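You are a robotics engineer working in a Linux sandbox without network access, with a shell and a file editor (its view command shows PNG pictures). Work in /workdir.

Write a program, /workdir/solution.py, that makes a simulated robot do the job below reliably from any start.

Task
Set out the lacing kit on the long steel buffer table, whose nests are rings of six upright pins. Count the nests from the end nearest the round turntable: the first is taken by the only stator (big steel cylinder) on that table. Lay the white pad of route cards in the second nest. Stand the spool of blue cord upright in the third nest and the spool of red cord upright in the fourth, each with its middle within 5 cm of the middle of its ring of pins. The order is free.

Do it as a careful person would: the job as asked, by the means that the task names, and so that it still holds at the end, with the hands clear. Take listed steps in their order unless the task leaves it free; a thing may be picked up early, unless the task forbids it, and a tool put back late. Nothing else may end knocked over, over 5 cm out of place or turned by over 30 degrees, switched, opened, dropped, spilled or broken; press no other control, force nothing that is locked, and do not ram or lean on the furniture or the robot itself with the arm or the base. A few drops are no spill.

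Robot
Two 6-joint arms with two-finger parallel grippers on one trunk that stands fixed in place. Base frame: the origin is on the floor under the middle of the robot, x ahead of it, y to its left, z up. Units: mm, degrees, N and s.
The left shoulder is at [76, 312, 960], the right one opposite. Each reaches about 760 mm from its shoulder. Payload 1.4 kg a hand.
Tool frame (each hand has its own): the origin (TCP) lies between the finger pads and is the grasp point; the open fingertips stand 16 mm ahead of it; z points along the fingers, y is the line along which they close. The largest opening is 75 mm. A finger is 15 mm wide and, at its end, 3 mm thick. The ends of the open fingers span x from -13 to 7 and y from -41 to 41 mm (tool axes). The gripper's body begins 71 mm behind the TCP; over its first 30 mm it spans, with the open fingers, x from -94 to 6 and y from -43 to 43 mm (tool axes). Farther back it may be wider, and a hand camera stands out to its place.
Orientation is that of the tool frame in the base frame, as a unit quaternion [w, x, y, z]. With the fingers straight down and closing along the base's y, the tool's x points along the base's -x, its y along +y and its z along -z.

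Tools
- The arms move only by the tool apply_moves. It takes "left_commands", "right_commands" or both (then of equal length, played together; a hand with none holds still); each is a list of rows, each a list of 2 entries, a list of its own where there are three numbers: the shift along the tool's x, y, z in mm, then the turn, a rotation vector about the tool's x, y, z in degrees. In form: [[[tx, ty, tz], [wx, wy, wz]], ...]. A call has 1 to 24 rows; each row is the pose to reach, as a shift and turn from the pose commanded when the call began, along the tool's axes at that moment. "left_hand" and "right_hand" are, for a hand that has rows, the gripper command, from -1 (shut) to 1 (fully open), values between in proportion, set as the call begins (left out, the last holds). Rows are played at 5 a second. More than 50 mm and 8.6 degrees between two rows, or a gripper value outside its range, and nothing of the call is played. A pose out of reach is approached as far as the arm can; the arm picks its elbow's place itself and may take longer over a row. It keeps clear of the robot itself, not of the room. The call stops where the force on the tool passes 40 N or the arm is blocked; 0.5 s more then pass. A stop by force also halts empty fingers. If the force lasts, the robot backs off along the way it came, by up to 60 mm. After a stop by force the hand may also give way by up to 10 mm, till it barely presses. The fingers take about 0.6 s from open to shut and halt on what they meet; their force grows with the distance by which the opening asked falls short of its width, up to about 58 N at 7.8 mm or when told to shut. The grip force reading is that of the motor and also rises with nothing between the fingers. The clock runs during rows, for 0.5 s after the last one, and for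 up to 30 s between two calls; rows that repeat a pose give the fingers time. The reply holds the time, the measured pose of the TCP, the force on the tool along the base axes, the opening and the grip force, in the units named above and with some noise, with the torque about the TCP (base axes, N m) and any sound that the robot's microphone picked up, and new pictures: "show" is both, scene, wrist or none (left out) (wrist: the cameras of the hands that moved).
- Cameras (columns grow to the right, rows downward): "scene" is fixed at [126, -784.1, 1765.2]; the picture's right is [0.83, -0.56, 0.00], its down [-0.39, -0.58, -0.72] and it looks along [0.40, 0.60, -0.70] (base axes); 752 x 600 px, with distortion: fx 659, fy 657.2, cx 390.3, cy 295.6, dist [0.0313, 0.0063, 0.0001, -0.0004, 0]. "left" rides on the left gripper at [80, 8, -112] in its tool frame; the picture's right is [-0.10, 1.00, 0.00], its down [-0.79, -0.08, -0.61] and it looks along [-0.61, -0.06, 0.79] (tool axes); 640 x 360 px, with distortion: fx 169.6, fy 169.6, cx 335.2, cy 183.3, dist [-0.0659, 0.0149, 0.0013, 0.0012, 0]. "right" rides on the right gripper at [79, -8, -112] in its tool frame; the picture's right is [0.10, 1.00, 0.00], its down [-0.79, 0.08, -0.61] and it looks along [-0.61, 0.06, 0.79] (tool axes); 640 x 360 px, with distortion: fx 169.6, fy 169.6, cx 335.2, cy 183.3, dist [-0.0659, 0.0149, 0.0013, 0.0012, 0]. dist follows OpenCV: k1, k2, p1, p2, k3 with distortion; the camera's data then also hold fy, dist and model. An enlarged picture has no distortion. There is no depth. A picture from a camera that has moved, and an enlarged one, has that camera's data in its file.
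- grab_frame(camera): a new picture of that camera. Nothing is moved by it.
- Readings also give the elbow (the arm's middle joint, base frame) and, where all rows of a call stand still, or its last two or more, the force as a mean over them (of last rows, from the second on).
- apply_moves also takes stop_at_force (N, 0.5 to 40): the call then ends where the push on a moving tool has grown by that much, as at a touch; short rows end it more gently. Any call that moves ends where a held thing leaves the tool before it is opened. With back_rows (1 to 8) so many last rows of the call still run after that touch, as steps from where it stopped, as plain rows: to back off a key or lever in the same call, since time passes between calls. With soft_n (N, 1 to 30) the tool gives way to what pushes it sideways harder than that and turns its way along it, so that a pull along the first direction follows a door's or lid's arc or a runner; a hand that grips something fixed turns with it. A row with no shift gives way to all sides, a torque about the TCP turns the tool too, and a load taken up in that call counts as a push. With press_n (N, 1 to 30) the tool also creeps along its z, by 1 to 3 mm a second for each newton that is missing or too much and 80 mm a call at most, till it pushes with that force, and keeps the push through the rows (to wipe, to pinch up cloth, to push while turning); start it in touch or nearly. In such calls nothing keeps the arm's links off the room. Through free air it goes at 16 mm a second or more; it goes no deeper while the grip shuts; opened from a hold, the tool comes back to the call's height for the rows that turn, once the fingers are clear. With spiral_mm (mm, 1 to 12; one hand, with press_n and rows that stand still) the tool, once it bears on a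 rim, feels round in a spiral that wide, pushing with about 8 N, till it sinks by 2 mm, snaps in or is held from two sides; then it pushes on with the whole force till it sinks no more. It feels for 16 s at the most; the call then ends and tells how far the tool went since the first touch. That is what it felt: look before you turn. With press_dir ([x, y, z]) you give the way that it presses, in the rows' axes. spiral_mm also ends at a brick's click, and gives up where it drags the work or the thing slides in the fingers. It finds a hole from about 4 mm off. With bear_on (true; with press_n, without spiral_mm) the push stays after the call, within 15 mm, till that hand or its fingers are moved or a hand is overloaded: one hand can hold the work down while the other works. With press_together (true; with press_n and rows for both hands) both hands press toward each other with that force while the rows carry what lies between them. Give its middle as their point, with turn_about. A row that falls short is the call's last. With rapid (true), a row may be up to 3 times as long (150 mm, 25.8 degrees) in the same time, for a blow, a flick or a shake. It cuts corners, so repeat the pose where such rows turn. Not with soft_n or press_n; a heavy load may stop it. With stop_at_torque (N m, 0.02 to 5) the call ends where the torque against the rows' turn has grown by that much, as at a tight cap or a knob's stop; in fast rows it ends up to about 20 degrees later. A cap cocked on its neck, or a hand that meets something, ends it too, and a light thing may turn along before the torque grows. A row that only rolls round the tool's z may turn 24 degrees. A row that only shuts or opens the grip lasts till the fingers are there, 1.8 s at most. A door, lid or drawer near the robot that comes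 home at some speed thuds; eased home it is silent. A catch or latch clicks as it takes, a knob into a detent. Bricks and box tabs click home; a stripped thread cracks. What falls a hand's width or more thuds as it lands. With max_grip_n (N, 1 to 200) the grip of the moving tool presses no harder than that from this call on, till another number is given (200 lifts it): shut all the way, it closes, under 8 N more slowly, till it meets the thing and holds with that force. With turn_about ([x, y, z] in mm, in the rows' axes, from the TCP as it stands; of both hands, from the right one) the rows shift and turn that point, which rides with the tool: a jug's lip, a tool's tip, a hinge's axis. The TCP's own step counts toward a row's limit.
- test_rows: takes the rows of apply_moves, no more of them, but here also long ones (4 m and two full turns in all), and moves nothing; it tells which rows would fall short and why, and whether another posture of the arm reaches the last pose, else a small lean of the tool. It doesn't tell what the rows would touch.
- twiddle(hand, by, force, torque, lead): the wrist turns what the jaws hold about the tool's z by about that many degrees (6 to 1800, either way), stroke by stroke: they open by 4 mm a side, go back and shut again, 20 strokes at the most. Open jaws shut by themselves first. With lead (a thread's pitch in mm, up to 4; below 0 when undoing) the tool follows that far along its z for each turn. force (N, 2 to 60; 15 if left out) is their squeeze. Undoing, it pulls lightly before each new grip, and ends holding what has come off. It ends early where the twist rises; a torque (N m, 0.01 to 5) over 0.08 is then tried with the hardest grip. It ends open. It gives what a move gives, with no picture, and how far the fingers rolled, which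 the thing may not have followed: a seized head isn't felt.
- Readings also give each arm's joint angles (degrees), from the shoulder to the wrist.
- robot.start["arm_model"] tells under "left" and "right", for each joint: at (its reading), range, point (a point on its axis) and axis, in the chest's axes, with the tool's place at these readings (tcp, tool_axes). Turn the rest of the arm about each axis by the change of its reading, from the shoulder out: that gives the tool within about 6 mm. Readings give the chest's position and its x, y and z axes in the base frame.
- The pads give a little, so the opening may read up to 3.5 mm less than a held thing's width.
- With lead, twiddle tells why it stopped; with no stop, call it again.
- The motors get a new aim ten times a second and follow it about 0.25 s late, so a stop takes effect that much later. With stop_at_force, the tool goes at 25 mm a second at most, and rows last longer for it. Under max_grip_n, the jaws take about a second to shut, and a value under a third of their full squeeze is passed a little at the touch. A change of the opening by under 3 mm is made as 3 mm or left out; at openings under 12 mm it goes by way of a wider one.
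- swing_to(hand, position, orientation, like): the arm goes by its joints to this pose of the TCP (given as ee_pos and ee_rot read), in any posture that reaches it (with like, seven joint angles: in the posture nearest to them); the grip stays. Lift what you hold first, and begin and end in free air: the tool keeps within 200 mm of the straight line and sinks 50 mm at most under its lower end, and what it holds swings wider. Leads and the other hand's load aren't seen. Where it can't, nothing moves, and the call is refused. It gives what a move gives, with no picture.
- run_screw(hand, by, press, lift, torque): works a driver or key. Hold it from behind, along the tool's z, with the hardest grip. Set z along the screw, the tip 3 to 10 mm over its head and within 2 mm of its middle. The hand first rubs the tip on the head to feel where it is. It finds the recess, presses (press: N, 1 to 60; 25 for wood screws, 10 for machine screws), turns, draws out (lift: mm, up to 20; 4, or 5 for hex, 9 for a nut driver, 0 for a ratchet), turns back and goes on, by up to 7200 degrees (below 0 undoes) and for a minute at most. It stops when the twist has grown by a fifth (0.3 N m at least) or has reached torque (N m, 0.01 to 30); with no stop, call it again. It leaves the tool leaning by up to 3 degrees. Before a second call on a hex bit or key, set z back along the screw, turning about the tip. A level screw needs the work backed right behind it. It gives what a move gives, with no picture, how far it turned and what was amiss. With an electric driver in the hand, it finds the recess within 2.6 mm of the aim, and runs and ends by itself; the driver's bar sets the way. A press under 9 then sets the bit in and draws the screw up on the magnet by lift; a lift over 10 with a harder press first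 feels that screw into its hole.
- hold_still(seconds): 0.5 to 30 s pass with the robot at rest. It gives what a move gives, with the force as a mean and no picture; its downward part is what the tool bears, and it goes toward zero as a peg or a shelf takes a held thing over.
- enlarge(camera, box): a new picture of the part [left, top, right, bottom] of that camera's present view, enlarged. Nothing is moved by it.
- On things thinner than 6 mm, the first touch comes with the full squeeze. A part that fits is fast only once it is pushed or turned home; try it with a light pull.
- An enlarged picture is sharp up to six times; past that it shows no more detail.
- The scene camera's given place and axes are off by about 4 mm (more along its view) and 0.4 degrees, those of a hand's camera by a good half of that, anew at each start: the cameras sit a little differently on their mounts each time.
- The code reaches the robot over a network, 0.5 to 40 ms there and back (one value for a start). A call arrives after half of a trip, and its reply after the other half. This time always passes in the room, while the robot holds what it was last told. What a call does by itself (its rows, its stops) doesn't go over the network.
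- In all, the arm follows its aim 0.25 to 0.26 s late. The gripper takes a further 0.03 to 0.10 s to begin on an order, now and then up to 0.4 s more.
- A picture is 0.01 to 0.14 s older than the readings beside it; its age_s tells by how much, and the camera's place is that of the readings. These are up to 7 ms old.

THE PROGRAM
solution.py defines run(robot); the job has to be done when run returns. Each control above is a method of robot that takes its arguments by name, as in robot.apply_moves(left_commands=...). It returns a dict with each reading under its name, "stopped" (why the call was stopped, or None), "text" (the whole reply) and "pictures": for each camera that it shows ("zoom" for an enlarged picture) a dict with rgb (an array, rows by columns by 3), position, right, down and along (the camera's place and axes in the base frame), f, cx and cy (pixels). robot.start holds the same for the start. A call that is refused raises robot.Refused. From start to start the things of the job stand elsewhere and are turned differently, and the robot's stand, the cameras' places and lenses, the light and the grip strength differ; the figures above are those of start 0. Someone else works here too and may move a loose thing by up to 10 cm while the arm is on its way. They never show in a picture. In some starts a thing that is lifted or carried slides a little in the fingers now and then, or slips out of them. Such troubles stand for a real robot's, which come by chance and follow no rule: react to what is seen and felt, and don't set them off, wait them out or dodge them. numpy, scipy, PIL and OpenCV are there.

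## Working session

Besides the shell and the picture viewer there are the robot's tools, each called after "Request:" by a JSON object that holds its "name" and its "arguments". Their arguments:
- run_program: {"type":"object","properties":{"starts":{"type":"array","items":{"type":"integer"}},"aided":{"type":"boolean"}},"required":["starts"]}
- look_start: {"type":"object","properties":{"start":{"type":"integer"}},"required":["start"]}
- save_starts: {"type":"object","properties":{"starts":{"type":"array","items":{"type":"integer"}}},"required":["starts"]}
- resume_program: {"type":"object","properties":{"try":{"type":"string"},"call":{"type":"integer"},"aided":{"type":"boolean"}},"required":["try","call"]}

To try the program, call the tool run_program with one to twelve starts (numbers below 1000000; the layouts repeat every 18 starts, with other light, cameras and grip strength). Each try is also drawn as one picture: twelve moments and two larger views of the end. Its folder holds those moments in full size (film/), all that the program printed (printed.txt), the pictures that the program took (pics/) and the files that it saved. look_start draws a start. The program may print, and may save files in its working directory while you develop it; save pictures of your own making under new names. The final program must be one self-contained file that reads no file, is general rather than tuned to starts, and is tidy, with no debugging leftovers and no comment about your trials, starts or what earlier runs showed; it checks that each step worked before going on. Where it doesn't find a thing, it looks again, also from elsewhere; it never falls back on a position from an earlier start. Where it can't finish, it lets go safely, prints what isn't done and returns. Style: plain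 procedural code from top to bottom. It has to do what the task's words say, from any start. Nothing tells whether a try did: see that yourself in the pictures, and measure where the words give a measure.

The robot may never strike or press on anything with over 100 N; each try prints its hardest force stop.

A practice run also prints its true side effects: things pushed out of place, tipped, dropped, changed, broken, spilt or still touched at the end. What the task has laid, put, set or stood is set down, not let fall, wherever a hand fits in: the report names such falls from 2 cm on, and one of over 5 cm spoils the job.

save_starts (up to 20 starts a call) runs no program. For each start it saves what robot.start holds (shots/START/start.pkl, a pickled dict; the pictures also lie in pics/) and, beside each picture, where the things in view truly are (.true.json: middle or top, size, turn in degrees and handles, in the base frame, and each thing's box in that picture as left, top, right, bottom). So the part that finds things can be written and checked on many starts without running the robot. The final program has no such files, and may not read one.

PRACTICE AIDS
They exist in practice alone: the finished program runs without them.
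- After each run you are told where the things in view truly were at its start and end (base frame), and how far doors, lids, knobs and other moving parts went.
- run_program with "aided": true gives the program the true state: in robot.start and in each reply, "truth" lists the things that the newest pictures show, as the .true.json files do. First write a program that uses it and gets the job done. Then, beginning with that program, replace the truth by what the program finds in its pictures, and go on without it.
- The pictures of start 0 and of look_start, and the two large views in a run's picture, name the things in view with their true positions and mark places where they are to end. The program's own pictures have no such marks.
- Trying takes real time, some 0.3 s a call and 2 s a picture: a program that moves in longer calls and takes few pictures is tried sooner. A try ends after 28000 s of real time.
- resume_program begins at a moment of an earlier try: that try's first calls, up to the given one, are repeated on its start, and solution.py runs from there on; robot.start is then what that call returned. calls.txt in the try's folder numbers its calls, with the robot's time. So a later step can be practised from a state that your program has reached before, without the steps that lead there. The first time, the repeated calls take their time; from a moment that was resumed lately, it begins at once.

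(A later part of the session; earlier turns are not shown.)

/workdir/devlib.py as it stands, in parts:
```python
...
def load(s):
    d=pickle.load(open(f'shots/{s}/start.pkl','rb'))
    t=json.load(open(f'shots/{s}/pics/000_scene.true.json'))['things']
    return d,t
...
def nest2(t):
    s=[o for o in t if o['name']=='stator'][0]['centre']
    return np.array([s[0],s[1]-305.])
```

```bash
cd /workdir; ls; ls src runs; cat src/v1.py
```

```text
devlib.py
mont.py
pics
runs
shots
solution.py
src
start0
t1.py
t2.py
t3.py
t4.py
tables.pkl
runs:
002_start0
005_start12
005_start16

src:
core0.py
e1.py
v1.py
from functools import partial
import numpy as np, cv2
from scipy.spatial.transform import Rotation
UP = np.array([0.0, 0.0, 1.0])
TABLE_Z = 1000.0
TABLE_HALF = 134.0
NEST_PITCH = 305.0
RING = np.array([[116.7, 21.1], [79.3, -87.6], [-30.5, -114.1], [-93.2, -72.7], [-118.4, 4.3], [-59.3, 102.7], [50.1, 107.9]])
PIN_HEIGHT = 60.0
SPOOL_RADIUS, SPOOL_HEIGHT, CORD_RADIUS, FLANGE = 35.0, 78.0, 30.0, 4.0
STATOR_RADIUS, STATOR_BODY, STATOR_TOP, WINDING_RADIUS = 107.5, 167.0, 205.0, 89.0
PAD = np.array([148.0, 105.0, 9.5])

def pose(rotation=np.eye(3), position=(0, 0, 0)):
    T = np.eye(4)
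    T[:3, :3], T[:3, 3] = rotation, position
    return T

def turn(degrees):
    return Rotation.from_rotvec(np.array(degrees, float), degrees=True).as_matrix()

def carry(T, points):
    return np.asarray(points, float) @ T[:3, :3].T + T[:3, 3]

def nudged(T, step, pivot):
    """T turned by step[3:] (degrees) about the pivot, then shifted by step[:3]."""
    R = turn(step[3:])
    return pose(R, pivot - R @ pivot + step[:3]) @ T

def camera_pose(picture):
    return pose(np.column_stack([picture["right"], picture["down"], picture["along"]]), picture["position"])

def as_view(picture, correction=np.eye(4)):
    return {"rgb": np.asarray(picture["rgb"], np.float32), "pose": correction @ camera_pose(picture),
            "focal": np.array([picture["f"], picture.get("fy", picture["f"])]),
            "centre": np.array([picture["cx"], picture["cy"]]), "dist": picture.get("dist", np.zeros(5))}

def project(view, points):
    local = (points - view["pose"][:3, 3]) @ view["pose"][:3, :3]
    depth = np.maximum(local[..., 2], 1e-3)
    x, y = np.clip(local[..., 0] / depth, -9, 9), np.clip(local[..., 1] / depth, -9, 9)
    k1, k2, p1, p2, k3 = view["dist"]
    r = x * x + y * y
    gain = 1 + r * (k1 + r * (k2 + r * k3))
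    pixels = np.stack([x * gain + 2 * p1 * x * y + p2 * (r + 2 * x * x),
                       y * gain + 2 * p2 * x * y + p1 * (r + 2 * y * y)], -1) * view["focal"] + view["centre"]
    pixels[(local[..., 2] < 10) | (r > 5)] = -1000
    return pixels

def in_frame(view, pixels, margin=2):
    size = np.array(view["rgb"].shape[1::-1])
    return np.all((pixels > margin) & (pixels < size - 1 - margin), -1)

def sample(image, pixels):
    flat = np.asarray(pixels, np.float32).reshape(-1, 2)
    padded = np.vstack([flat, np.zeros((-len(flat) % 1024, 2), np.float32)]).reshape(-1, 1024, 2)
    values = cv2.remap(image, padded, None, cv2.INTER_LINEAR).reshape(-1, *image.shape[2:])
    return values[:len(flat)].reshape(pixels.shape[:-1] + image.shape[2:])

def blur(image, sigma):
    return cv2.GaussianBlur(image, (0, 0), sigma)

def gradient(image, sigma=0.8):
    sharp = blur(image, sigma) - blur(image, 4 * sigma)
    return np.dstack([cv2.Sobel(sharp, cv2.CV_32F, 1, 0), cv2.Sobel(sharp, cv2.CV_32F, 0, 1)]) / 8

def grey_gradient(view):
    grey = view["rgb"].mean(2)
    return gradient(np.log(grey + 40)) / 0.02

def edge_field(grad):
    """Per pixel: how clear an edge is there (0 to 1), as a vector at twice the angle of its normal."""
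    gx, gy = grad[..., 0], grad[..., 1]
    return np.dstack([gx * gx - gy * gy, 2 * gx * gy]) / (gx * gx + gy * gy + 1)[..., None]

def normals(view, points, tangents):
    pixels = project(view, points)
    along = project(view, points + tangents) - pixels
    along /= np.linalg.norm(along, axis=-1, keepdims=True) + 1e-9
    return pixels, np.stack([along[..., 1], -along[..., 0]], -1)

def edge_match(field, pixels, normal):
    value = sample(field, pixels)
    nx, ny = normal[..., 0], normal[..., 1]
    return value[..., 0] * (nx * nx - ny * ny) + value[..., 1] * 2 * nx * ny

def round_outline(centre, eye, sides, arcs):
    """Points and tangents on the outline of an upright round thing as seen from eye.
    sides: (radius, height); arcs: (radius, height, angles from the side that faces the eye)."""
    to_eye = (eye - centre) * [1, 1, 0]
    distance = np.linalg.norm(to_eye) + 1e-6
    facing = np.arctan2(to_eye[1], to_eye[0])
    points, tangents = [], []
    for radius, z in sides:
        for sign in (-1, 1):
            a = facing + sign * np.arccos(min(radius / distance, 1))
            points.append([radius * np.cos(a), radius * np.sin(a), z])
            tangents.append([0, 0, sign])
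    for radius, z, angles in arcs:
        for a in facing + np.radians(angles):
            points.append([radius * np.cos(a), radius * np.sin(a), z])
            tangents.append([-np.sin(a), np.cos(a), 0])
    return centre + np.array(points), np.array(tangents, float)

def pins(nests):
    return np.array([[x, y - NEST_PITCH * (n - 1), 0] for n in nests for x, y in RING])

PIN_SIDES = [(10.2, 4), (10.2, 9), (10.2, 14), (5.7, 28), (5.7, 35), (5.7, 42), (5.5, 49), (4.4, 56)]
PIN_ARCS = [(10.2, 0, [-40, 0, 40]), (10.2, 17, [-40, 0, 40]), (10.2, 18, [-125, 125]), (3.6, 60, [0, 150, 210])]

def pins_outline(feet, eye):
    parts = [round_outline(foot, eye, PIN_SIDES, PIN_ARCS) for foot in feet]
    return np.vstack([p for p, _ in parts]), np.vstack([t for _, t in parts])

def search_outline(view, field, outline, T, pivot, sigma, blurs, count=3000, keep=40):
    """Poses near T, best first, at which the outline covers the most edges; a coarse-to-fine random search."""
    points, tangents = outline(carry(np.linalg.inv(T), view["pose"][:3, 3]))
    points = carry(T, points)
    pixels, normal = normals(view, points, tangents @ T[:3, :3].T)
    shown = in_frame(view, pixels, -2 * blurs[0])
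    if shown.sum() < 12:
        return [T]
    rng = np.random.default_rng(0)
    points, pixels, normal, sigma = points[shown], pixels[shown], normal[shown], np.array(sigma, float)
    slope = np.stack([((project(view, carry(nudged(np.eye(4), 0.01 * e, pivot), points)) - pixels) * normal).sum(1)
                      for e in np.diag(sigma)], 1).clip(-1, 1) / 0.01
    steps = np.zeros((1, 6))
    spread = np.eye(6)
    for width in blurs:
        steps = steps[np.arange(count) % len(steps)]
        steps[keep:] += rng.standard_normal((count - keep, 6)) @ spread.T
        some = rng.permutation(len(points))[:250]
        R = turn(steps[:, 3:] * sigma[3:])
        moved = (points[some] - pivot) @ R.transpose(0, 2, 1) + pivot + (steps[:, :3] * sigma[:3])[:, None]
        score = edge_match(blur(field, width), project(view, moved), normal[some]).mean(1)
        score -= 0.002 * (steps ** 2).sum(1)
        metric = slope.T @ slope / len(slope) / width ** 2 + np.eye(6)
        kept = []
        for i in np.argsort(-score)[:10 * keep]:
            apart = steps[kept] - steps[i]
            if len(kept) < keep and np.all(((apart @ metric) * apart).sum(1) > 0.7):
                kept.append(i)
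        steps = steps[kept]
        spread = 0.5 * np.linalg.cholesky(np.linalg.inv(metric))
    return [nudged(T, step * sigma, pivot) for step in steps]

def fit_outline(view, grad, outline, T, pivot, sigma, reaches, signed=False):
    """Move the pose T so that the outline lies on the picture's edges; sigma is how far each of
    its six freedoms is expected to move. Gives the pose and each outline point's support (0 to 1)."""
    step, sigma, start = np.zeros(6), np.array(sigma, float), T
    for reach in reaches:
        points, tangents = outline(carry(np.linalg.inv(T), view["pose"][:3, 3]))
        pixels, normal = normals(view, carry(T, points), tangents @ T[:3, :3].T)
        offsets = np.linspace(-1.5, 1.5, 49) * (reach + 1)
        values = sample(grad, pixels[:, None] + offsets[:, None] * normal[:, None])
        across = np.einsum("ijk,ik->ij", values, normal)
        across = np.maximum(across, 0) if signed else np.abs(across)
        clear = across ** 2 / ((values ** 2).sum(-1) + 1)
        peak = (across >= np.roll(across, 1, 1)) & (across > np.roll(across, -1, 1))
        merit = peak * clear ** 2 * across ** 0.3 * np.exp(-0.5 * (offsets / reach) ** 2)
        best = merit[:, 1:-1].argmax(1) + 1
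        rows = np.arange(len(best))
        weight = (peak * clear ** 2)[rows, best] * in_frame(view, pixels)
        target = pixels + offsets[best, None] * normal
        def misses(s):
            return ((project(view, carry(nudged(start, s, pivot), points)) - target) * normal).sum(1)
        for _ in range(3):
            miss = misses(step)
            slope = np.column_stack([(misses(step + 0.01 * e) - miss) / 0.01 for e in np.eye(6)])
            w = weight / (1 + (miss / (0.5 * reach)) ** 2) / (2.0 * reach) ** 2
            w *= np.abs(slope).max(1) < 500
            step = step - np.linalg.solve(slope.T @ (slope * w[:, None]) + np.diag(sigma ** -2.0),
                                          slope.T @ (w * miss) + step / sigma ** 2)
        T = nudged(start, step, pivot)
    support = weight * np.exp(-0.5 * (misses(step) / reaches[-1]) ** 2)
    return T, np.where(in_frame(view, pixels), support, np.nan)

def pin_likeness(view, field, feet):
    """How much the picture looks as if a lone pin stood at each of these places."""
    to_eye = view["pose"][:3, 3] - feet
    side = np.cross(UP, to_eye)
    side /= np.linalg.norm(side, axis=-1, keepdims=True)
    busy = blur(np.linalg.norm(field, axis=2), 1.5)
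    soft = blur(field, 1.0)
    _, normal = normals(view, feet + 30 * UP, UP)
    total = 0
    for radius, z in PIN_SIDES[::2] + PIN_SIDES[-1:]:
        for sign in (-1, 1):
            total += edge_match(soft, project(view, feet + sign * radius * side + z * UP), normal)
            total -= sample(busy, project(view, feet + sign * (radius + 14) * side + z * UP))
    return total / 10

def circle(radius, z, count):
    a = np.arange(count) * 2 * np.pi / count
    return np.column_stack([radius * np.cos(a), radius * np.sin(a), np.full(count, z)])

def stator_likeness(view, field, T):
    """How much the picture looks as if a stator stood at T: a steel cylinder under a pale ring of winding."""
    eye = carry(np.linalg.inv(T), view["pose"][:3, 3])
    points, tangents = round_outline(np.zeros(3), eye, [(STATOR_RADIUS, z) for z in range(40, 165, 15)],
                                     [(STATOR_RADIUS, STATOR_BODY, range(-85, 90, 5))])
    edges = edge_match(blur(field, 1.2), *normals(view, carry(T, points), tangents @ T[:3, :3].T)).mean()
    light = np.log(blur(view["rgb"].mean(2), 1.5) + 10)
    ring = circle(WINDING_RADIUS, STATOR_TOP - 13, 60)
    across = np.cross(np.cross(UP, ring), ring - eye)
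    across *= 19 / np.linalg.norm(across, axis=1, keepdims=True)
    middle, *flanks = (project(view, carry(T, ring + k * across)) for k in (0, -1, 1))
    contrast = sum(np.tanh((sample(light, middle) - sample(light, flank)) / 0.3) * in_frame(view, flank) for flank in flanks)
    return edges, (contrast * in_frame(view, middle)).mean() / 2

def find_table(view):
    grad = grey_gradient(view)
    field = edge_field(grad)
    cell = 3.0
    xs, ys = np.arange(100, 1050, cell), np.arange(-1300, 1100, cell)
    feet = np.stack(np.meshgrid(xs, ys, [TABLE_Z], indexing="ij"), -1)[:, :, 0]
    likeness = cv2.dilate(np.maximum(pin_likeness(view, field, feet), 0).astype(np.float32), np.ones((2, 2))) 
    likeness = blur(likeness, 0.8)
    origins = np.stack(np.meshgrid(np.arange(330, 800, cell), np.arange(0, NEST_PITCH, cell), indexing="ij"), -1)
    best = []
    for yaw in np.arange(-20, 20.1, 0.5):
        spots = origins[:, :, None] + (pins(range(0, 5)) @ turn([0, 0, yaw]).T)[:, :2]
        score = sample(likeness, ((spots - [xs[0], ys[0]]) / cell)[..., ::-1]).sum(-1)
        i = np.unravel_index(score.argmax(), score.shape)
        best.append((score[i], yaw, *origins[i]))
    score, yaw, x, y = max(best)
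    guess = pose(turn([0, 0, yaw]), [x, y, TABLE_Z])
    feet = pins(range(-2, 7))
    spots = carry(guess, feet)
    seen = sample(likeness, ((spots[:, :2] - [xs[0], ys[0]]) / cell)[:, ::-1]).reshape(-1, len(RING))
    clearest = np.argsort(-np.median(seen, 1))[:3]
    outline = partial(pins_outline, pins(clearest - 2))
    pivot = carry(guess, pins(clearest - 2)).mean(0)
    sigma = [8, 8, 8, 0.4, 0.4, 0.6]
    T = search_outline(view, field, outline, guess, pivot, sigma, [2, 1.5, 1, 0.7, 0.7], 1500, 20)[0]
    T, _ = fit_outline(view, grad, outline, T, pivot, sigma, [1.5, 1, 0.7])
    _, support = fit_outline(view, grad, partial(pins_outline, feet), T, pivot, np.full(6, 1e-3), [0.7])
    per_pin = support.reshape(-1, len(RING), len(support) // len(feet)).mean(2)
    evidence = np.nansum(per_pin - 0.6 * np.nanpercentile(per_pin, 85), 1)
    shifted = [T @ pose(position=[0, (1 - n) * NEST_PITCH, 0]) for n in range(-2, 4)]
    stators = np.array([[*stator_likeness(view, field, S), evidence[i + 1:].sum()] for i, S in enumerate(shifted)])
    stators[:, 2] -= stators[:, 2].max()
    T = shifted[int(np.argmax(stators @ [1, 1, 0.3]))]
    pivot = carry(T, [0, -2 * NEST_PITCH, 0])
    T, support = fit_outline(view, grad, partial(pins_outline, pins(range(2, 6))), T, pivot, sigma, [1.5, 1, 0.7])
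    return T, support, score, stators

def colour_strength(view, colour):
    rgb = blur(view["rgb"], 0.7)
    own = rgb[..., 0] if colour == "red" else rgb[..., 2]
    other = np.maximum(rgb[..., 1], rgb[..., 2] if colour == "red" else rgb[..., 0])
    return (own - other) / (own + 15)

def cord_outline(eye):
    reach = np.hypot(eye[0], eye[1])
    slope = (eye[2] - (SPOOL_HEIGHT - FLANGE)) / reach
    top = SPOOL_HEIGHT - FLANGE - 3 - 18 * max(slope, 0)
    sides = [(CORD_RADIUS, z) for z in np.linspace(9, max(top, 10), 24)]
    rim = (SPOOL_RADIUS - 0.3, SPOOL_HEIGHT - FLANGE) if slope > -0.1 else (CORD_RADIUS - 1, SPOOL_HEIGHT - FLANGE - 0.5)
    low_points, low_tangents = round_outline(np.zeros(3), eye, sides, [(CORD_RADIUS - 1, 5.5, range(-66, 67, 6))])
    high_points, high_tangents = round_outline(np.zeros(3), eye, [], [(*rim, range(-45, 46, 5))])
    return np.vstack([low_points, high_points]), np.vstack([low_tangents, -high_tangents])

def cord_cover(view, strength, feet):
    """How well the coloured patch in the picture is that of a spool standing at each of these places."""
    to_eye = (view["pose"][:3, 3] - feet - SPOOL_HEIGHT * UP)
    reach = np.linalg.norm(to_eye[..., :2], axis=-1, keepdims=True)
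    ahead = to_eye * [1, 1, 0] / reach
    side = np.cross(UP, ahead)
    top = np.maximum(72 - 8 * np.maximum(to_eye[..., 2:] / reach, 0), 15)
    def seen(radius, angle, z):
        a = np.radians(angle)
        return sample(strength, project(view, feet + radius * (np.cos(a) * ahead + np.sin(a) * side) + z * UP))
    inside = np.mean([seen(CORD_RADIUS, a, 6 + h * (top - 6)) for a in (-50, -20, 20, 50) for h in (0.1, 0.5, 0.9)], 0)
    around = [seen(40, a, z) for a in (-90, 90) for z in (15, 45)] + [seen(25, a, SPOOL_HEIGHT) for a in (-40, 0, 40)]
    around += [seen(34, a, 2) for a in (-40, 0, 40)]
    return inside - np.mean(around, 0)

def find_spool(view, table, colour):
    strength = np.clip((colour_strength(view, colour) - 0.2) / 0.2, 0, 1)
    spots = np.stack(np.meshgrid(np.arange(-135, 136, 3.0), np.arange(-1300, 0, 3.0), [0]), -1).reshape(-1, 3)
    cover = cord_cover(view, strength, carry(table, spots))
    T = table @ pose(position=spots[cover.argmax()])
    grad = gradient(np.clip(colour_strength(view, colour), 0, 0.5)) / 0.015
    T, support = fit_outline(view, grad, cord_outline, T, T[:3, 3], [10, 10, 0.01, 0.01, 0.01, 0.01], [3, 2, 1.5, 1], signed=True)
    return T, support, cover.max()
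```

```bash
cd /workdir; cat src/core0.py; cat src/e1.py; cat devlib.py; cat mont.py; cat t2.py
```

```text
import numpy as np, cv2, pickle, time
from scipy.spatial.transform import Rotation as Rot
UP=np.array([0,0,1.])
S={'aim':{},'pose':{}}
def pose(R,p):
    T=np.eye(4);T[:3,:3]=R;T[:3,3]=p;return T
def read(r):
    for h in ('left','right'):
        if h+'_ee_pos' in r:
            w,x,y,z=r[h+'_ee_rot']
            S['pose'][h]=pose(Rot.from_quat([x,y,z,w]).as_matrix(),r[h+'_ee_pos'])
    return r
def begin(robot):
    read(robot.start)
    for h in ('left','right'): S['aim'][h]=S['pose'][h].copy()
def facing(az,pitch,roll=0):
    return Rot.from_euler('ZYZ',[az,90+pitch,roll],degrees=True).as_matrix()
def between(A,B,t):
    w=Rot.from_matrix(A[:3,:3].T@B[:3,:3]).as_rotvec()
    return pose(A[:3,:3]@Rot.from_rotvec(w*t).as_matrix(),A[:3,3]+t*(B[:3,3]-A[:3,3]))
def gap(A,B):
    return np.linalg.norm(A[:3,3]-B[:3,3]),np.degrees(Rot.from_matrix(A[:3,:3].T@B[:3,:3]).magnitude())
def play(robot,h,targets,step=35,turn=7,rest=0,**kw):
    rows=[];A=S['aim'][h]
    for B in targets:
        d,a=gap(A,B);n=max(1,int(np.ceil(max(d/step,a/turn))))
        rows+=[between(A,B,(i+1)/n) for i in range(n)];A=B
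    rows+=[A]*rest
    while rows:
        part,rows=rows[:24],rows[24:]
        inv=np.linalg.inv(S['aim'][h]);cmd=[]
        for T in part:
            D=inv@T;cmd.append([D[:3,3].tolist(),Rot.from_matrix(D[:3,:3]).as_rotvec(degrees=True).tolist()])
        r=read(robot.apply_moves(**{h+'_commands':cmd},**kw))
        if r['stopped']:
            print('STOP',r['stopped']);S['aim'][h]=S['pose'][h].copy();return r
        S['aim'][h]=part[-1]
    return r
def err(h,T):
    P=S['pose'][h]
    return T[:3,3]-P[:3,3],Rot.from_matrix(T[:3,:3]@P[:3,:3].T).as_rotvec(degrees=True)
def settle(robot,h,T,n=4):
    for i in range(n):
        d,w=err(h,T);A=S['aim'][h]
        r=play(robot,h,[pose(Rot.from_rotvec(w,degrees=True).as_matrix()@A[:3,:3],A[:3,3]+d)])
        print('  settle',d.round(1),w.round(2),'->',*[e.round(2) for e in err(h,T)],r[h+'_contact_force'])
    return r
def project(p,X):
    X=np.asarray(X,float)-p['position']
    z=X@p['along']; x=X@p['right']/z; y=X@p['down']/z
    if 'dist' in p:
        k1,k2,p1,p2,k3=p['dist']; r=x*x+y*y; g=1+r*(k1+r*(k2+r*k3))
        x,y=x*g+2*p1*x*y+p2*(r+2*x*x),y*g+p1*(r+2*y*y)+2*p2*x*y
    return np.stack([p['f']*x+p['cx'],p.get('fy',p['f'])*y+p['cy']],-1)
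def zoom(robot,cam,pic,X,half):
    d=np.linalg.norm(np.array(X)-pic['position']);u,v=project(pic,X);r=half*pic['f']/d
    H,W=pic['rgb'].shape[:2]
    box=[int(max(0,u-r*W/H)),int(max(0,v-r)),int(min(W,u+r*W/H)),int(min(H,v+r))]
    return robot.enlarge(camera=cam,box=box)
def run(robot):
    begin(robot)
    sc=robot.start['pictures']['scene']
    tr=robot.start['truth']
    st=[o for o in tr if o['name']=='stator'][0]['centre']
    n=[np.array([st[0],st[1]-305*k,1000.]) for k in range(5)]
    sp=sorted([np.array(o['centre']) for o in tr if 'spool' in o['name'] and o['centre'][1]>-600],key=lambda c:c[1])
    red,blue=sp
    h='right'
    P=S['pose'][h].copy()
    A=P.copy();A[:3,3]+=[-30,0,100]
    B=pose(facing(0,45),[380,-330,1200])
    r=play(robot,h,[A,B]);print(r['text']);print(err(h,B))
    for k in (1,2,3): zoom(robot,'scene',sc,n[k]+[0,0,30],125)
    for az,pit,roll in((0,45,0),(0,10,0),(0,10,90),(0,10,-90),(60,10,0)):
        B=pose(facing(az,pit,roll),[450,-250,1250])
        r=play(robot,h,[B]);print(err(h,B),r[h+'_joint angles'],r[h+'_contact_force'])
        zoom(robot,'scene',sc,B[:3,3]-B[:3,2]*80-B[:3,0]*10,130)
        pickle.dump(S['pose'][h],open(f'pose_{az}_{pit}_{roll}.pkl','wb'))
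    az=np.degrees(np.arctan2(red[1]+300,red[0]-60))
    R=facing(az,45)
    top=red+[0,0,37]
    for back in (130,80,45):
        B=pose(R,top-R[:,2]*back+[0,0,10])
        r=play(robot,h,[B]);print(err(h,B),r[h+'_joint angles'],r[h+'_contact_force'])
        settle(robot,h,B,4)
        r=robot.grab_frame(camera=h)
        zoom(robot,h,r['pictures'][h],red,75)
        zoom(robot,'scene',sc,top,130)
    for d in (1,1,1,1,1,1,-1,-1,-1,-1,-1,-1,-1,-1):
        A=S['aim'][h].copy();A[:3,3]+=A[:3,1]*d;r=play(robot,h,[A]);print(d,(np.linalg.inv(B)@S['pose'][h])[:3,3].round(2),err(h,B)[1].round(2),r[h+'_contact_force'])
import pickle,json,numpy as np,cv2
def load(s):
    d=pickle.load(open(f'shots/{s}/start.pkl','rb'))
    t=json.load(open(f'shots/{s}/pics/000_scene.true.json'))['things']
    return d,t
def loadpic(path):
    p=json.load(open(path[:-4]+'.json'))
    p={k:(np.array(v) if isinstance(v,list) else v) for k,v in p.items()}
    p['rgb']=cv2.imread(path)[:,:,::-1].copy()
    return p
def project(p,X):
    X=np.asarray(X,float)-p['position']
    z=X@p['along']; x=X@p['right']/z; y=X@p['down']/z
    if 'dist' in p:
        k1,k2,p1,p2,k3=p['dist']; r=x*x+y*y; g=1+r*(k1+r*(k2+r*k3))
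        x,y=x*g+2*p1*x*y+p2*(r+2*x*x),y*g+p1*(r+2*y*y)+2*p2*x*y
    return np.stack([p['f']*x+p['cx'],p.get('fy',p['f'])*y+p['cy']],-1)
def nest2(t):
    s=[o for o in t if o['name']=='stator'][0]['centre']
    return np.array([s[0],s[1]-305.])
import sys,cv2,numpy as np
def mont(files,out,cols=3,w=None):
    ims=[cv2.imread(f) if isinstance(f,str) else f for f in files]
    if w: ims=[cv2.resize(i,(w,int(i.shape[0]*w/i.shape[1])),interpolation=cv2.INTER_AREA if w<i.shape[1] else cv2.INTER_CUBIC) for i in ims]
    H=max(i.shape[0] for i in ims);W=max(i.shape[1] for i in ims)
    rows=(len(ims)+cols-1)//cols
    M=np.zeros((rows*H,cols*W,3),np.uint8)
    for k,i in enumerate(ims):
        i=i.copy()
        if isinstance(files[k],str): cv2.putText(i,files[k].split('/')[-1][:-4],(5,18),0,0.55,(0,255,255),1)
        M[k//cols*H:k//cols*H+i.shape[0],k%cols*W:k%cols*W+i.shape[1]]=i
    cv2.imwrite(out,M)
if __name__=='__main__':
    mont(sys.argv[4:],sys.argv[1],int(sys.argv[2]),int(sys.argv[3]) or None)
exec(open('src/v1.py').read())
import devlib as D,time
from mont import mont
ims=[];out={}
for s in range(54):
    d,t=D.load(s);v=as_view(d['pictures']['scene']);c=D.nest2(t)
    t0=time.time();T,sup,score,st=find_table(v)
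    out[s]=T
    sp=sorted([np.array(o['centre']) for o in t if 'spool' in o['name'] and o['centre'][1]>-600],key=lambda c:c[1])
    txt=''
    for col,X in zip(('red','blue'),sp):
        S,su,cov=find_spool(v,T,col)
        txt+=f" {col} {(carry(np.linalg.inv(T),S[:3,3])[:2]-(X[:2]-c-[0,305])).round(1)} {np.nanmean(su):.2f} {cov:.2f}"
    print(s,(carry(T,[0,-305,0])-[*c,1000]).round(),Rotation.from_matrix(T[:3,:3]).as_rotvec(degrees=True).round(1),f'{np.nanmean(sup):.2f} {time.time()-t0:.1f}s',st[np.argsort(-st@[1,1,.3])[:2]].round(2).tolist(),np.diff(np.sort(st@[1,1,.3]))[-1].round(2),txt)
import pickle;pickle.dump(out,open('tables.pkl','wb'))
```

View /workdir/start0/pics/000_scene.png

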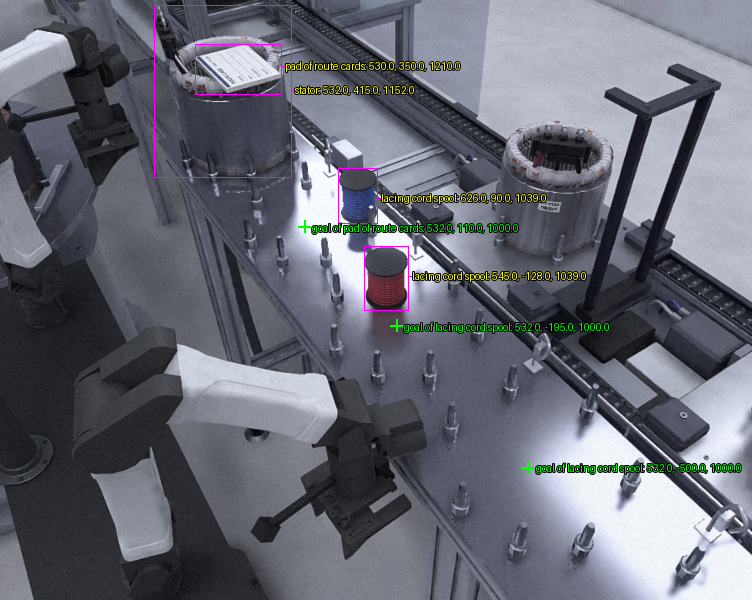

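```bash
cd /workdir; ls runs/005_start12/pics | tr '\n' ' '; python3 mont.py pics/m.png 2 640 runs/005_start12/pics/024_right.png runs/005_start12/pics/025_zoom.png runs/005_start12/pics/042_right.png runs/005_start12/pics/043_zoom.png; cat > t5.py <<'E'
import devlib as D,numpy as np
for s in range(18):
    d,t=D.load(s);c=D.nest2(t)
    sp=sorted([np.array(o['centre']) for o in t if 'spool' in o['name'] and o['centre'][1]>-600],key=lambda c:c[1])
    pad=[o for o in t if 'pad' in o['name']][0]
    print(s,c,'red',sp[0][:2],(sp[0][:2]-c+[0,305]),'blue',sp[1][:2],sp[1][:2]-c,'pad',pad['centre'],pad.get('turn'),pad.get('size'),np.round(d['left_ee_pos']),np.round(d['right_ee_pos']),np.round(d['pictures']['scene']['position']))
print(pad); print(d['arm_model']); print(d.keys())
E
python3 t5.py
```

```text
000_left.json 000_left.png 000_right.json 000_right.png 000_scene.json 000_scene.png 002_zoom.json 002_zoom.png 003_zoom.json 003_zoom.png 004_zoom.json 004_zoom.png 006_zoom.json 006_zoom.png 009_zoom.json 009_zoom.png 011_zoom.json 011_zoom.png 015_zoom.json 015_zoom.png 017_zoom.json 017_zoom.png 024_right.json 024_right.png 025_zoom.json 025_zoom.png 026_zoom.json 026_zoom.png 033_right.json 033_right.png 034_zoom.json 034_zoom.png 035_zoom.json 035_zoom.png 042_right.json 042_right.png 043_zoom.json 043_zoom.png 044_zoom.json 044_zoom.png 0 [532. 110.] red [ 545. -128.] [13. 67.] blue [626.  90.] [ 94. -20.] pad [530.0, 350.0, 1210.0] None [148.0, 105.0, 9.0] [ 237.  463. 1035.] [ 291. -376.  884.] [ 126. -784. 1765.]
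1 [532. 110.] red [ 510. -248.] [-22. -53.] blue [604. 123.] [72. 13.] pad [530.0, 350.0, 1210.0] None [148.0, 105.0, 9.0] [ 237.  463. 1034.] [ 292. -378.  884.] [ -77.  583. 1693.]
2 [532. 110.] red [ 534. -169.] [ 2. 26.] blue [568. 101.] [36. -9.] pad [530.0, 350.0, 1210.0] None [148.0, 105.0, 9.0] [ 237.  463. 1034.] [ 293. -378.  884.] [ 289. -824. 1830.]
3 [532. 110.] red [ 544. -220.] [ 12. -25.] blue [562.  81.] [ 30. -29.] pad [530.0, 350.0, 1210.0] None [148.0, 105.0, 9.0] [ 237.  463. 1034.] [ 292. -378.  885.] [ -86. -812. 2181.]
4 [532. 110.] red [ 598. -143.] [66. 52.] blue [538. 117.] [6. 7.] pad [530.0, 350.0, 1210.0] None [148.0, 105.0, 9.0] [ 237.  464. 1035.] [ 293. -378.  884.] [ 707. -871. 1738.]
5 [532. 110.] red [ 482. -224.] [-50. -29.] blue [480.  93.] [-52. -17.] pad [530.0, 350.0, 1210.0] None [148.0, 105.0, 9.0] [ 237.  462. 1034.] [ 288. -377.  884.] [ 638. -938. 1623.]
6 [532. 110.] red [ 584. -192.] [52.  3.] blue [566. 138.] [34. 28.] pad [530.0, 350.0, 1210.0] None [148.0, 105.0, 9.0] [ 237.  463. 1034.] [ 292. -378.  884.] [  20. -543. 1954.]
7 [532. 110.] red [ 577. -162.] [45. 33.] blue [501.  51.] [-31. -59.] pad [530.0, 350.0, 1210.0] None [148.0, 105.0, 9.0] [ 238.  463. 1034.] [ 292. -378.  884.] [-178. -592. 1735.]
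8 [532. 110.] red [ 458. -220.] [-74. -25.] blue [563.  92.] [ 31. -18.] pad [530.0, 350.0, 1210.0] None [148.0, 105.0, 9.0] [ 234.  460. 1034.] [ 293. -378.  885.] [  14. -579. 1945.]
9 [482. 110.] red [ 520. -224.] [ 38. -29.] blue [447. 135.] [-35.  25.] pad [480.0, 350.0, 1210.0] None [148.0, 105.0, 9.0] [ 298.  244. 1033.] [ 238. -461. 1034.] [ 860.  438. 1943.]
10 [532. 110.] red [ 529. -210.] [ -3. -15.] blue [472. 158.] [-60.  48.] pad [530.0, 350.0, 1210.0] None [148.0, 105.0, 9.0] [ 238.  461. 1034.] [ 294. -379.  884.] [ 488.  695. 1775.]
11 [482. 110.] red [ 502. -248.] [ 20. -53.] blue [542. 108.] [60. -2.] pad [480.0, 350.0, 1210.0] None [148.0, 105.0, 9.0] [ 299.  244. 1033.] [ 236. -463. 1035.] [ 772.  612. 1792.]
12 [532. 110.] red [ 527. -126.] [-5. 69.] blue [547. 134.] [15. 24.] pad [530.0, 350.0, 1210.0] None [148.0, 105.0, 9.0] [ 238.  462. 1034.] [ 292. -378.  884.] [1050. -656. 1736.]
13 [632. 110.] red [ 701. -153.] [69. 42.] blue [640.  84.] [  8. -26.] pad [630.0, 350.0, 1210.0] None [148.0, 105.0, 9.0] [398. 301. 886.] [ 309. -300.  885.] [  97. -906. 2151.]
14 [532. 110.] red [ 526. -194.] [-6.  1.] blue [630.  89.] [ 98. -21.] pad [530.0, 350.0, 1210.0] None [148.0, 105.0, 9.0] [295. 243. 889.] [ 295. -375.  885.] [ 234. -842. 1718.]
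15 [482.  60.] red [ 499. -251.] [17. -6.] blue [443.  75.] [-39.  15.] pad [480.0, 300.0, 1210.0] None [148.0, 105.0, 9.0] [ 238.  461. 1034.] [ 236. -463. 1035.] [ 400. -877. 1927.]
16 [532. 210.] red [473. -68.] [-59.  27.] blue [590. 223.] [58. 13.] pad [530.0, 450.0, 1210.0] None [148.0, 105.0, 9.0] [292. 378. 884.] [ 299. -244.  874.] [ 721. -502. 1920.]
17 [532. 110.] red [ 564. -130.] [32. 65.] blue [559.  55.] [ 27. -55.] pad [530.0, 350.0, 1210.0] None [148.0, 105.0, 9.0] [ 235.  460. 1036.] [ 294. -378.  884.] [  -5. -703. 1786.]
{'name': 'pad of route cards', 'centre': [530.0, 350.0, 1210.0], 'size': [148.0, 105.0, 9.0], 'yaw': 90.0, 'tilt': 0, 'foot_top_z': [1205.0, 1215.0], 'box': [196, 61, 286, 111]}
{'left': {'at': [-36.18, 1.2, 0.0, 90.79, 88.3, 90.0, -35.8], 'range': [[-148.0, 173.0], [-88.0, 118.0], [0.0, 0.0], [2.0, 175.0], [-88.0, 88.0], [2.0, 178.0], [-118.0, 118.0]], 'point': [[60.0, 300.0, -40.9], [76.2, 311.8, 0.0], [76.2, 311.8, 0.0], [80.6, 315.0, 263.9], [279.9, 460.8, 315.4], [311.5, 483.9, 241.2], [279.5, 460.5, 206.1]], 'axis': [[0.0, 0.0, -1.0], [-0.5903, 0.8072, 0.0], [0.0, 0.0, 0.0], [-0.5903, 0.8072, 0.0], [-0.5903, 0.8072, 0.0], [0.8072, 0.5902, -0.005], [0.004, 0.003, 1.0]], 'slides': [False, False, False, False, False, False, False], 'tcp': [235.0, 459.8, 75.3], 'tool_axes': [[-1.0, -0.0065, 0.004], [-0.0065, 1.0, -0.003], [-0.004, -0.003, -1.0]]}, 'right': {'at': [-15.39, 7.27, 0.0, 119.07, 53.15, 90.39, -16.02], 'range': [[-148.0, 173.0], [-88.0, 118.0], [0.0, 0.0], [2.0, 175.0], [-88.0, 88.0], [2.0, 178.0], [-118.0, 118.0]], 'point': [[60.0, -300.0, -40.9], [79.3, -305.3, 0.0], [79.3, -305.3, 0.0], [111.5, -314.2, 261.9], [336.1, -376.0, 165.0], [374.8, -386.7, 91.3], [336.9, -376.5, 55.7]], 'axis': [[0.0, 0.0, 1.0], [0.2654, 0.9641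, 0.0], [0.0, 0.0, 0.0], [0.2654, 0.9641, 0.0], [0.2654, 0.9641, 0.0], [-0.9641, 0.2654, -0.0088], [0.0067, -0.0089, -0.9999]], 'slides': [False, False, False, False, False, False, False], 'tcp': [293.8, -378.1, -75.6], 'tool_axes': [[-0.9999, -0.0109, -0.0066], [-0.0108, 0.9999, -0.009], [0.0067, -0.0089, -0.9999]]}}
dict_keys(['stopped', 'text', 'time_s', 'left_ee_pos', 'left_ee_rot', 'left_contact_force', 'left_wrist_torque', 'left_gripper_width', 'left_grip_force', 'left_joint angles', 'left_elbow', 'right_ee_pos', 'right_ee_rot', 'right_contact_force', 'right_wrist_torque', 'right_gripper_width', 'right_grip_force', 'right_joint angles', 'right_elbow', 'chest position', 'chest axes', 'pictures', 'arm_model'])
```

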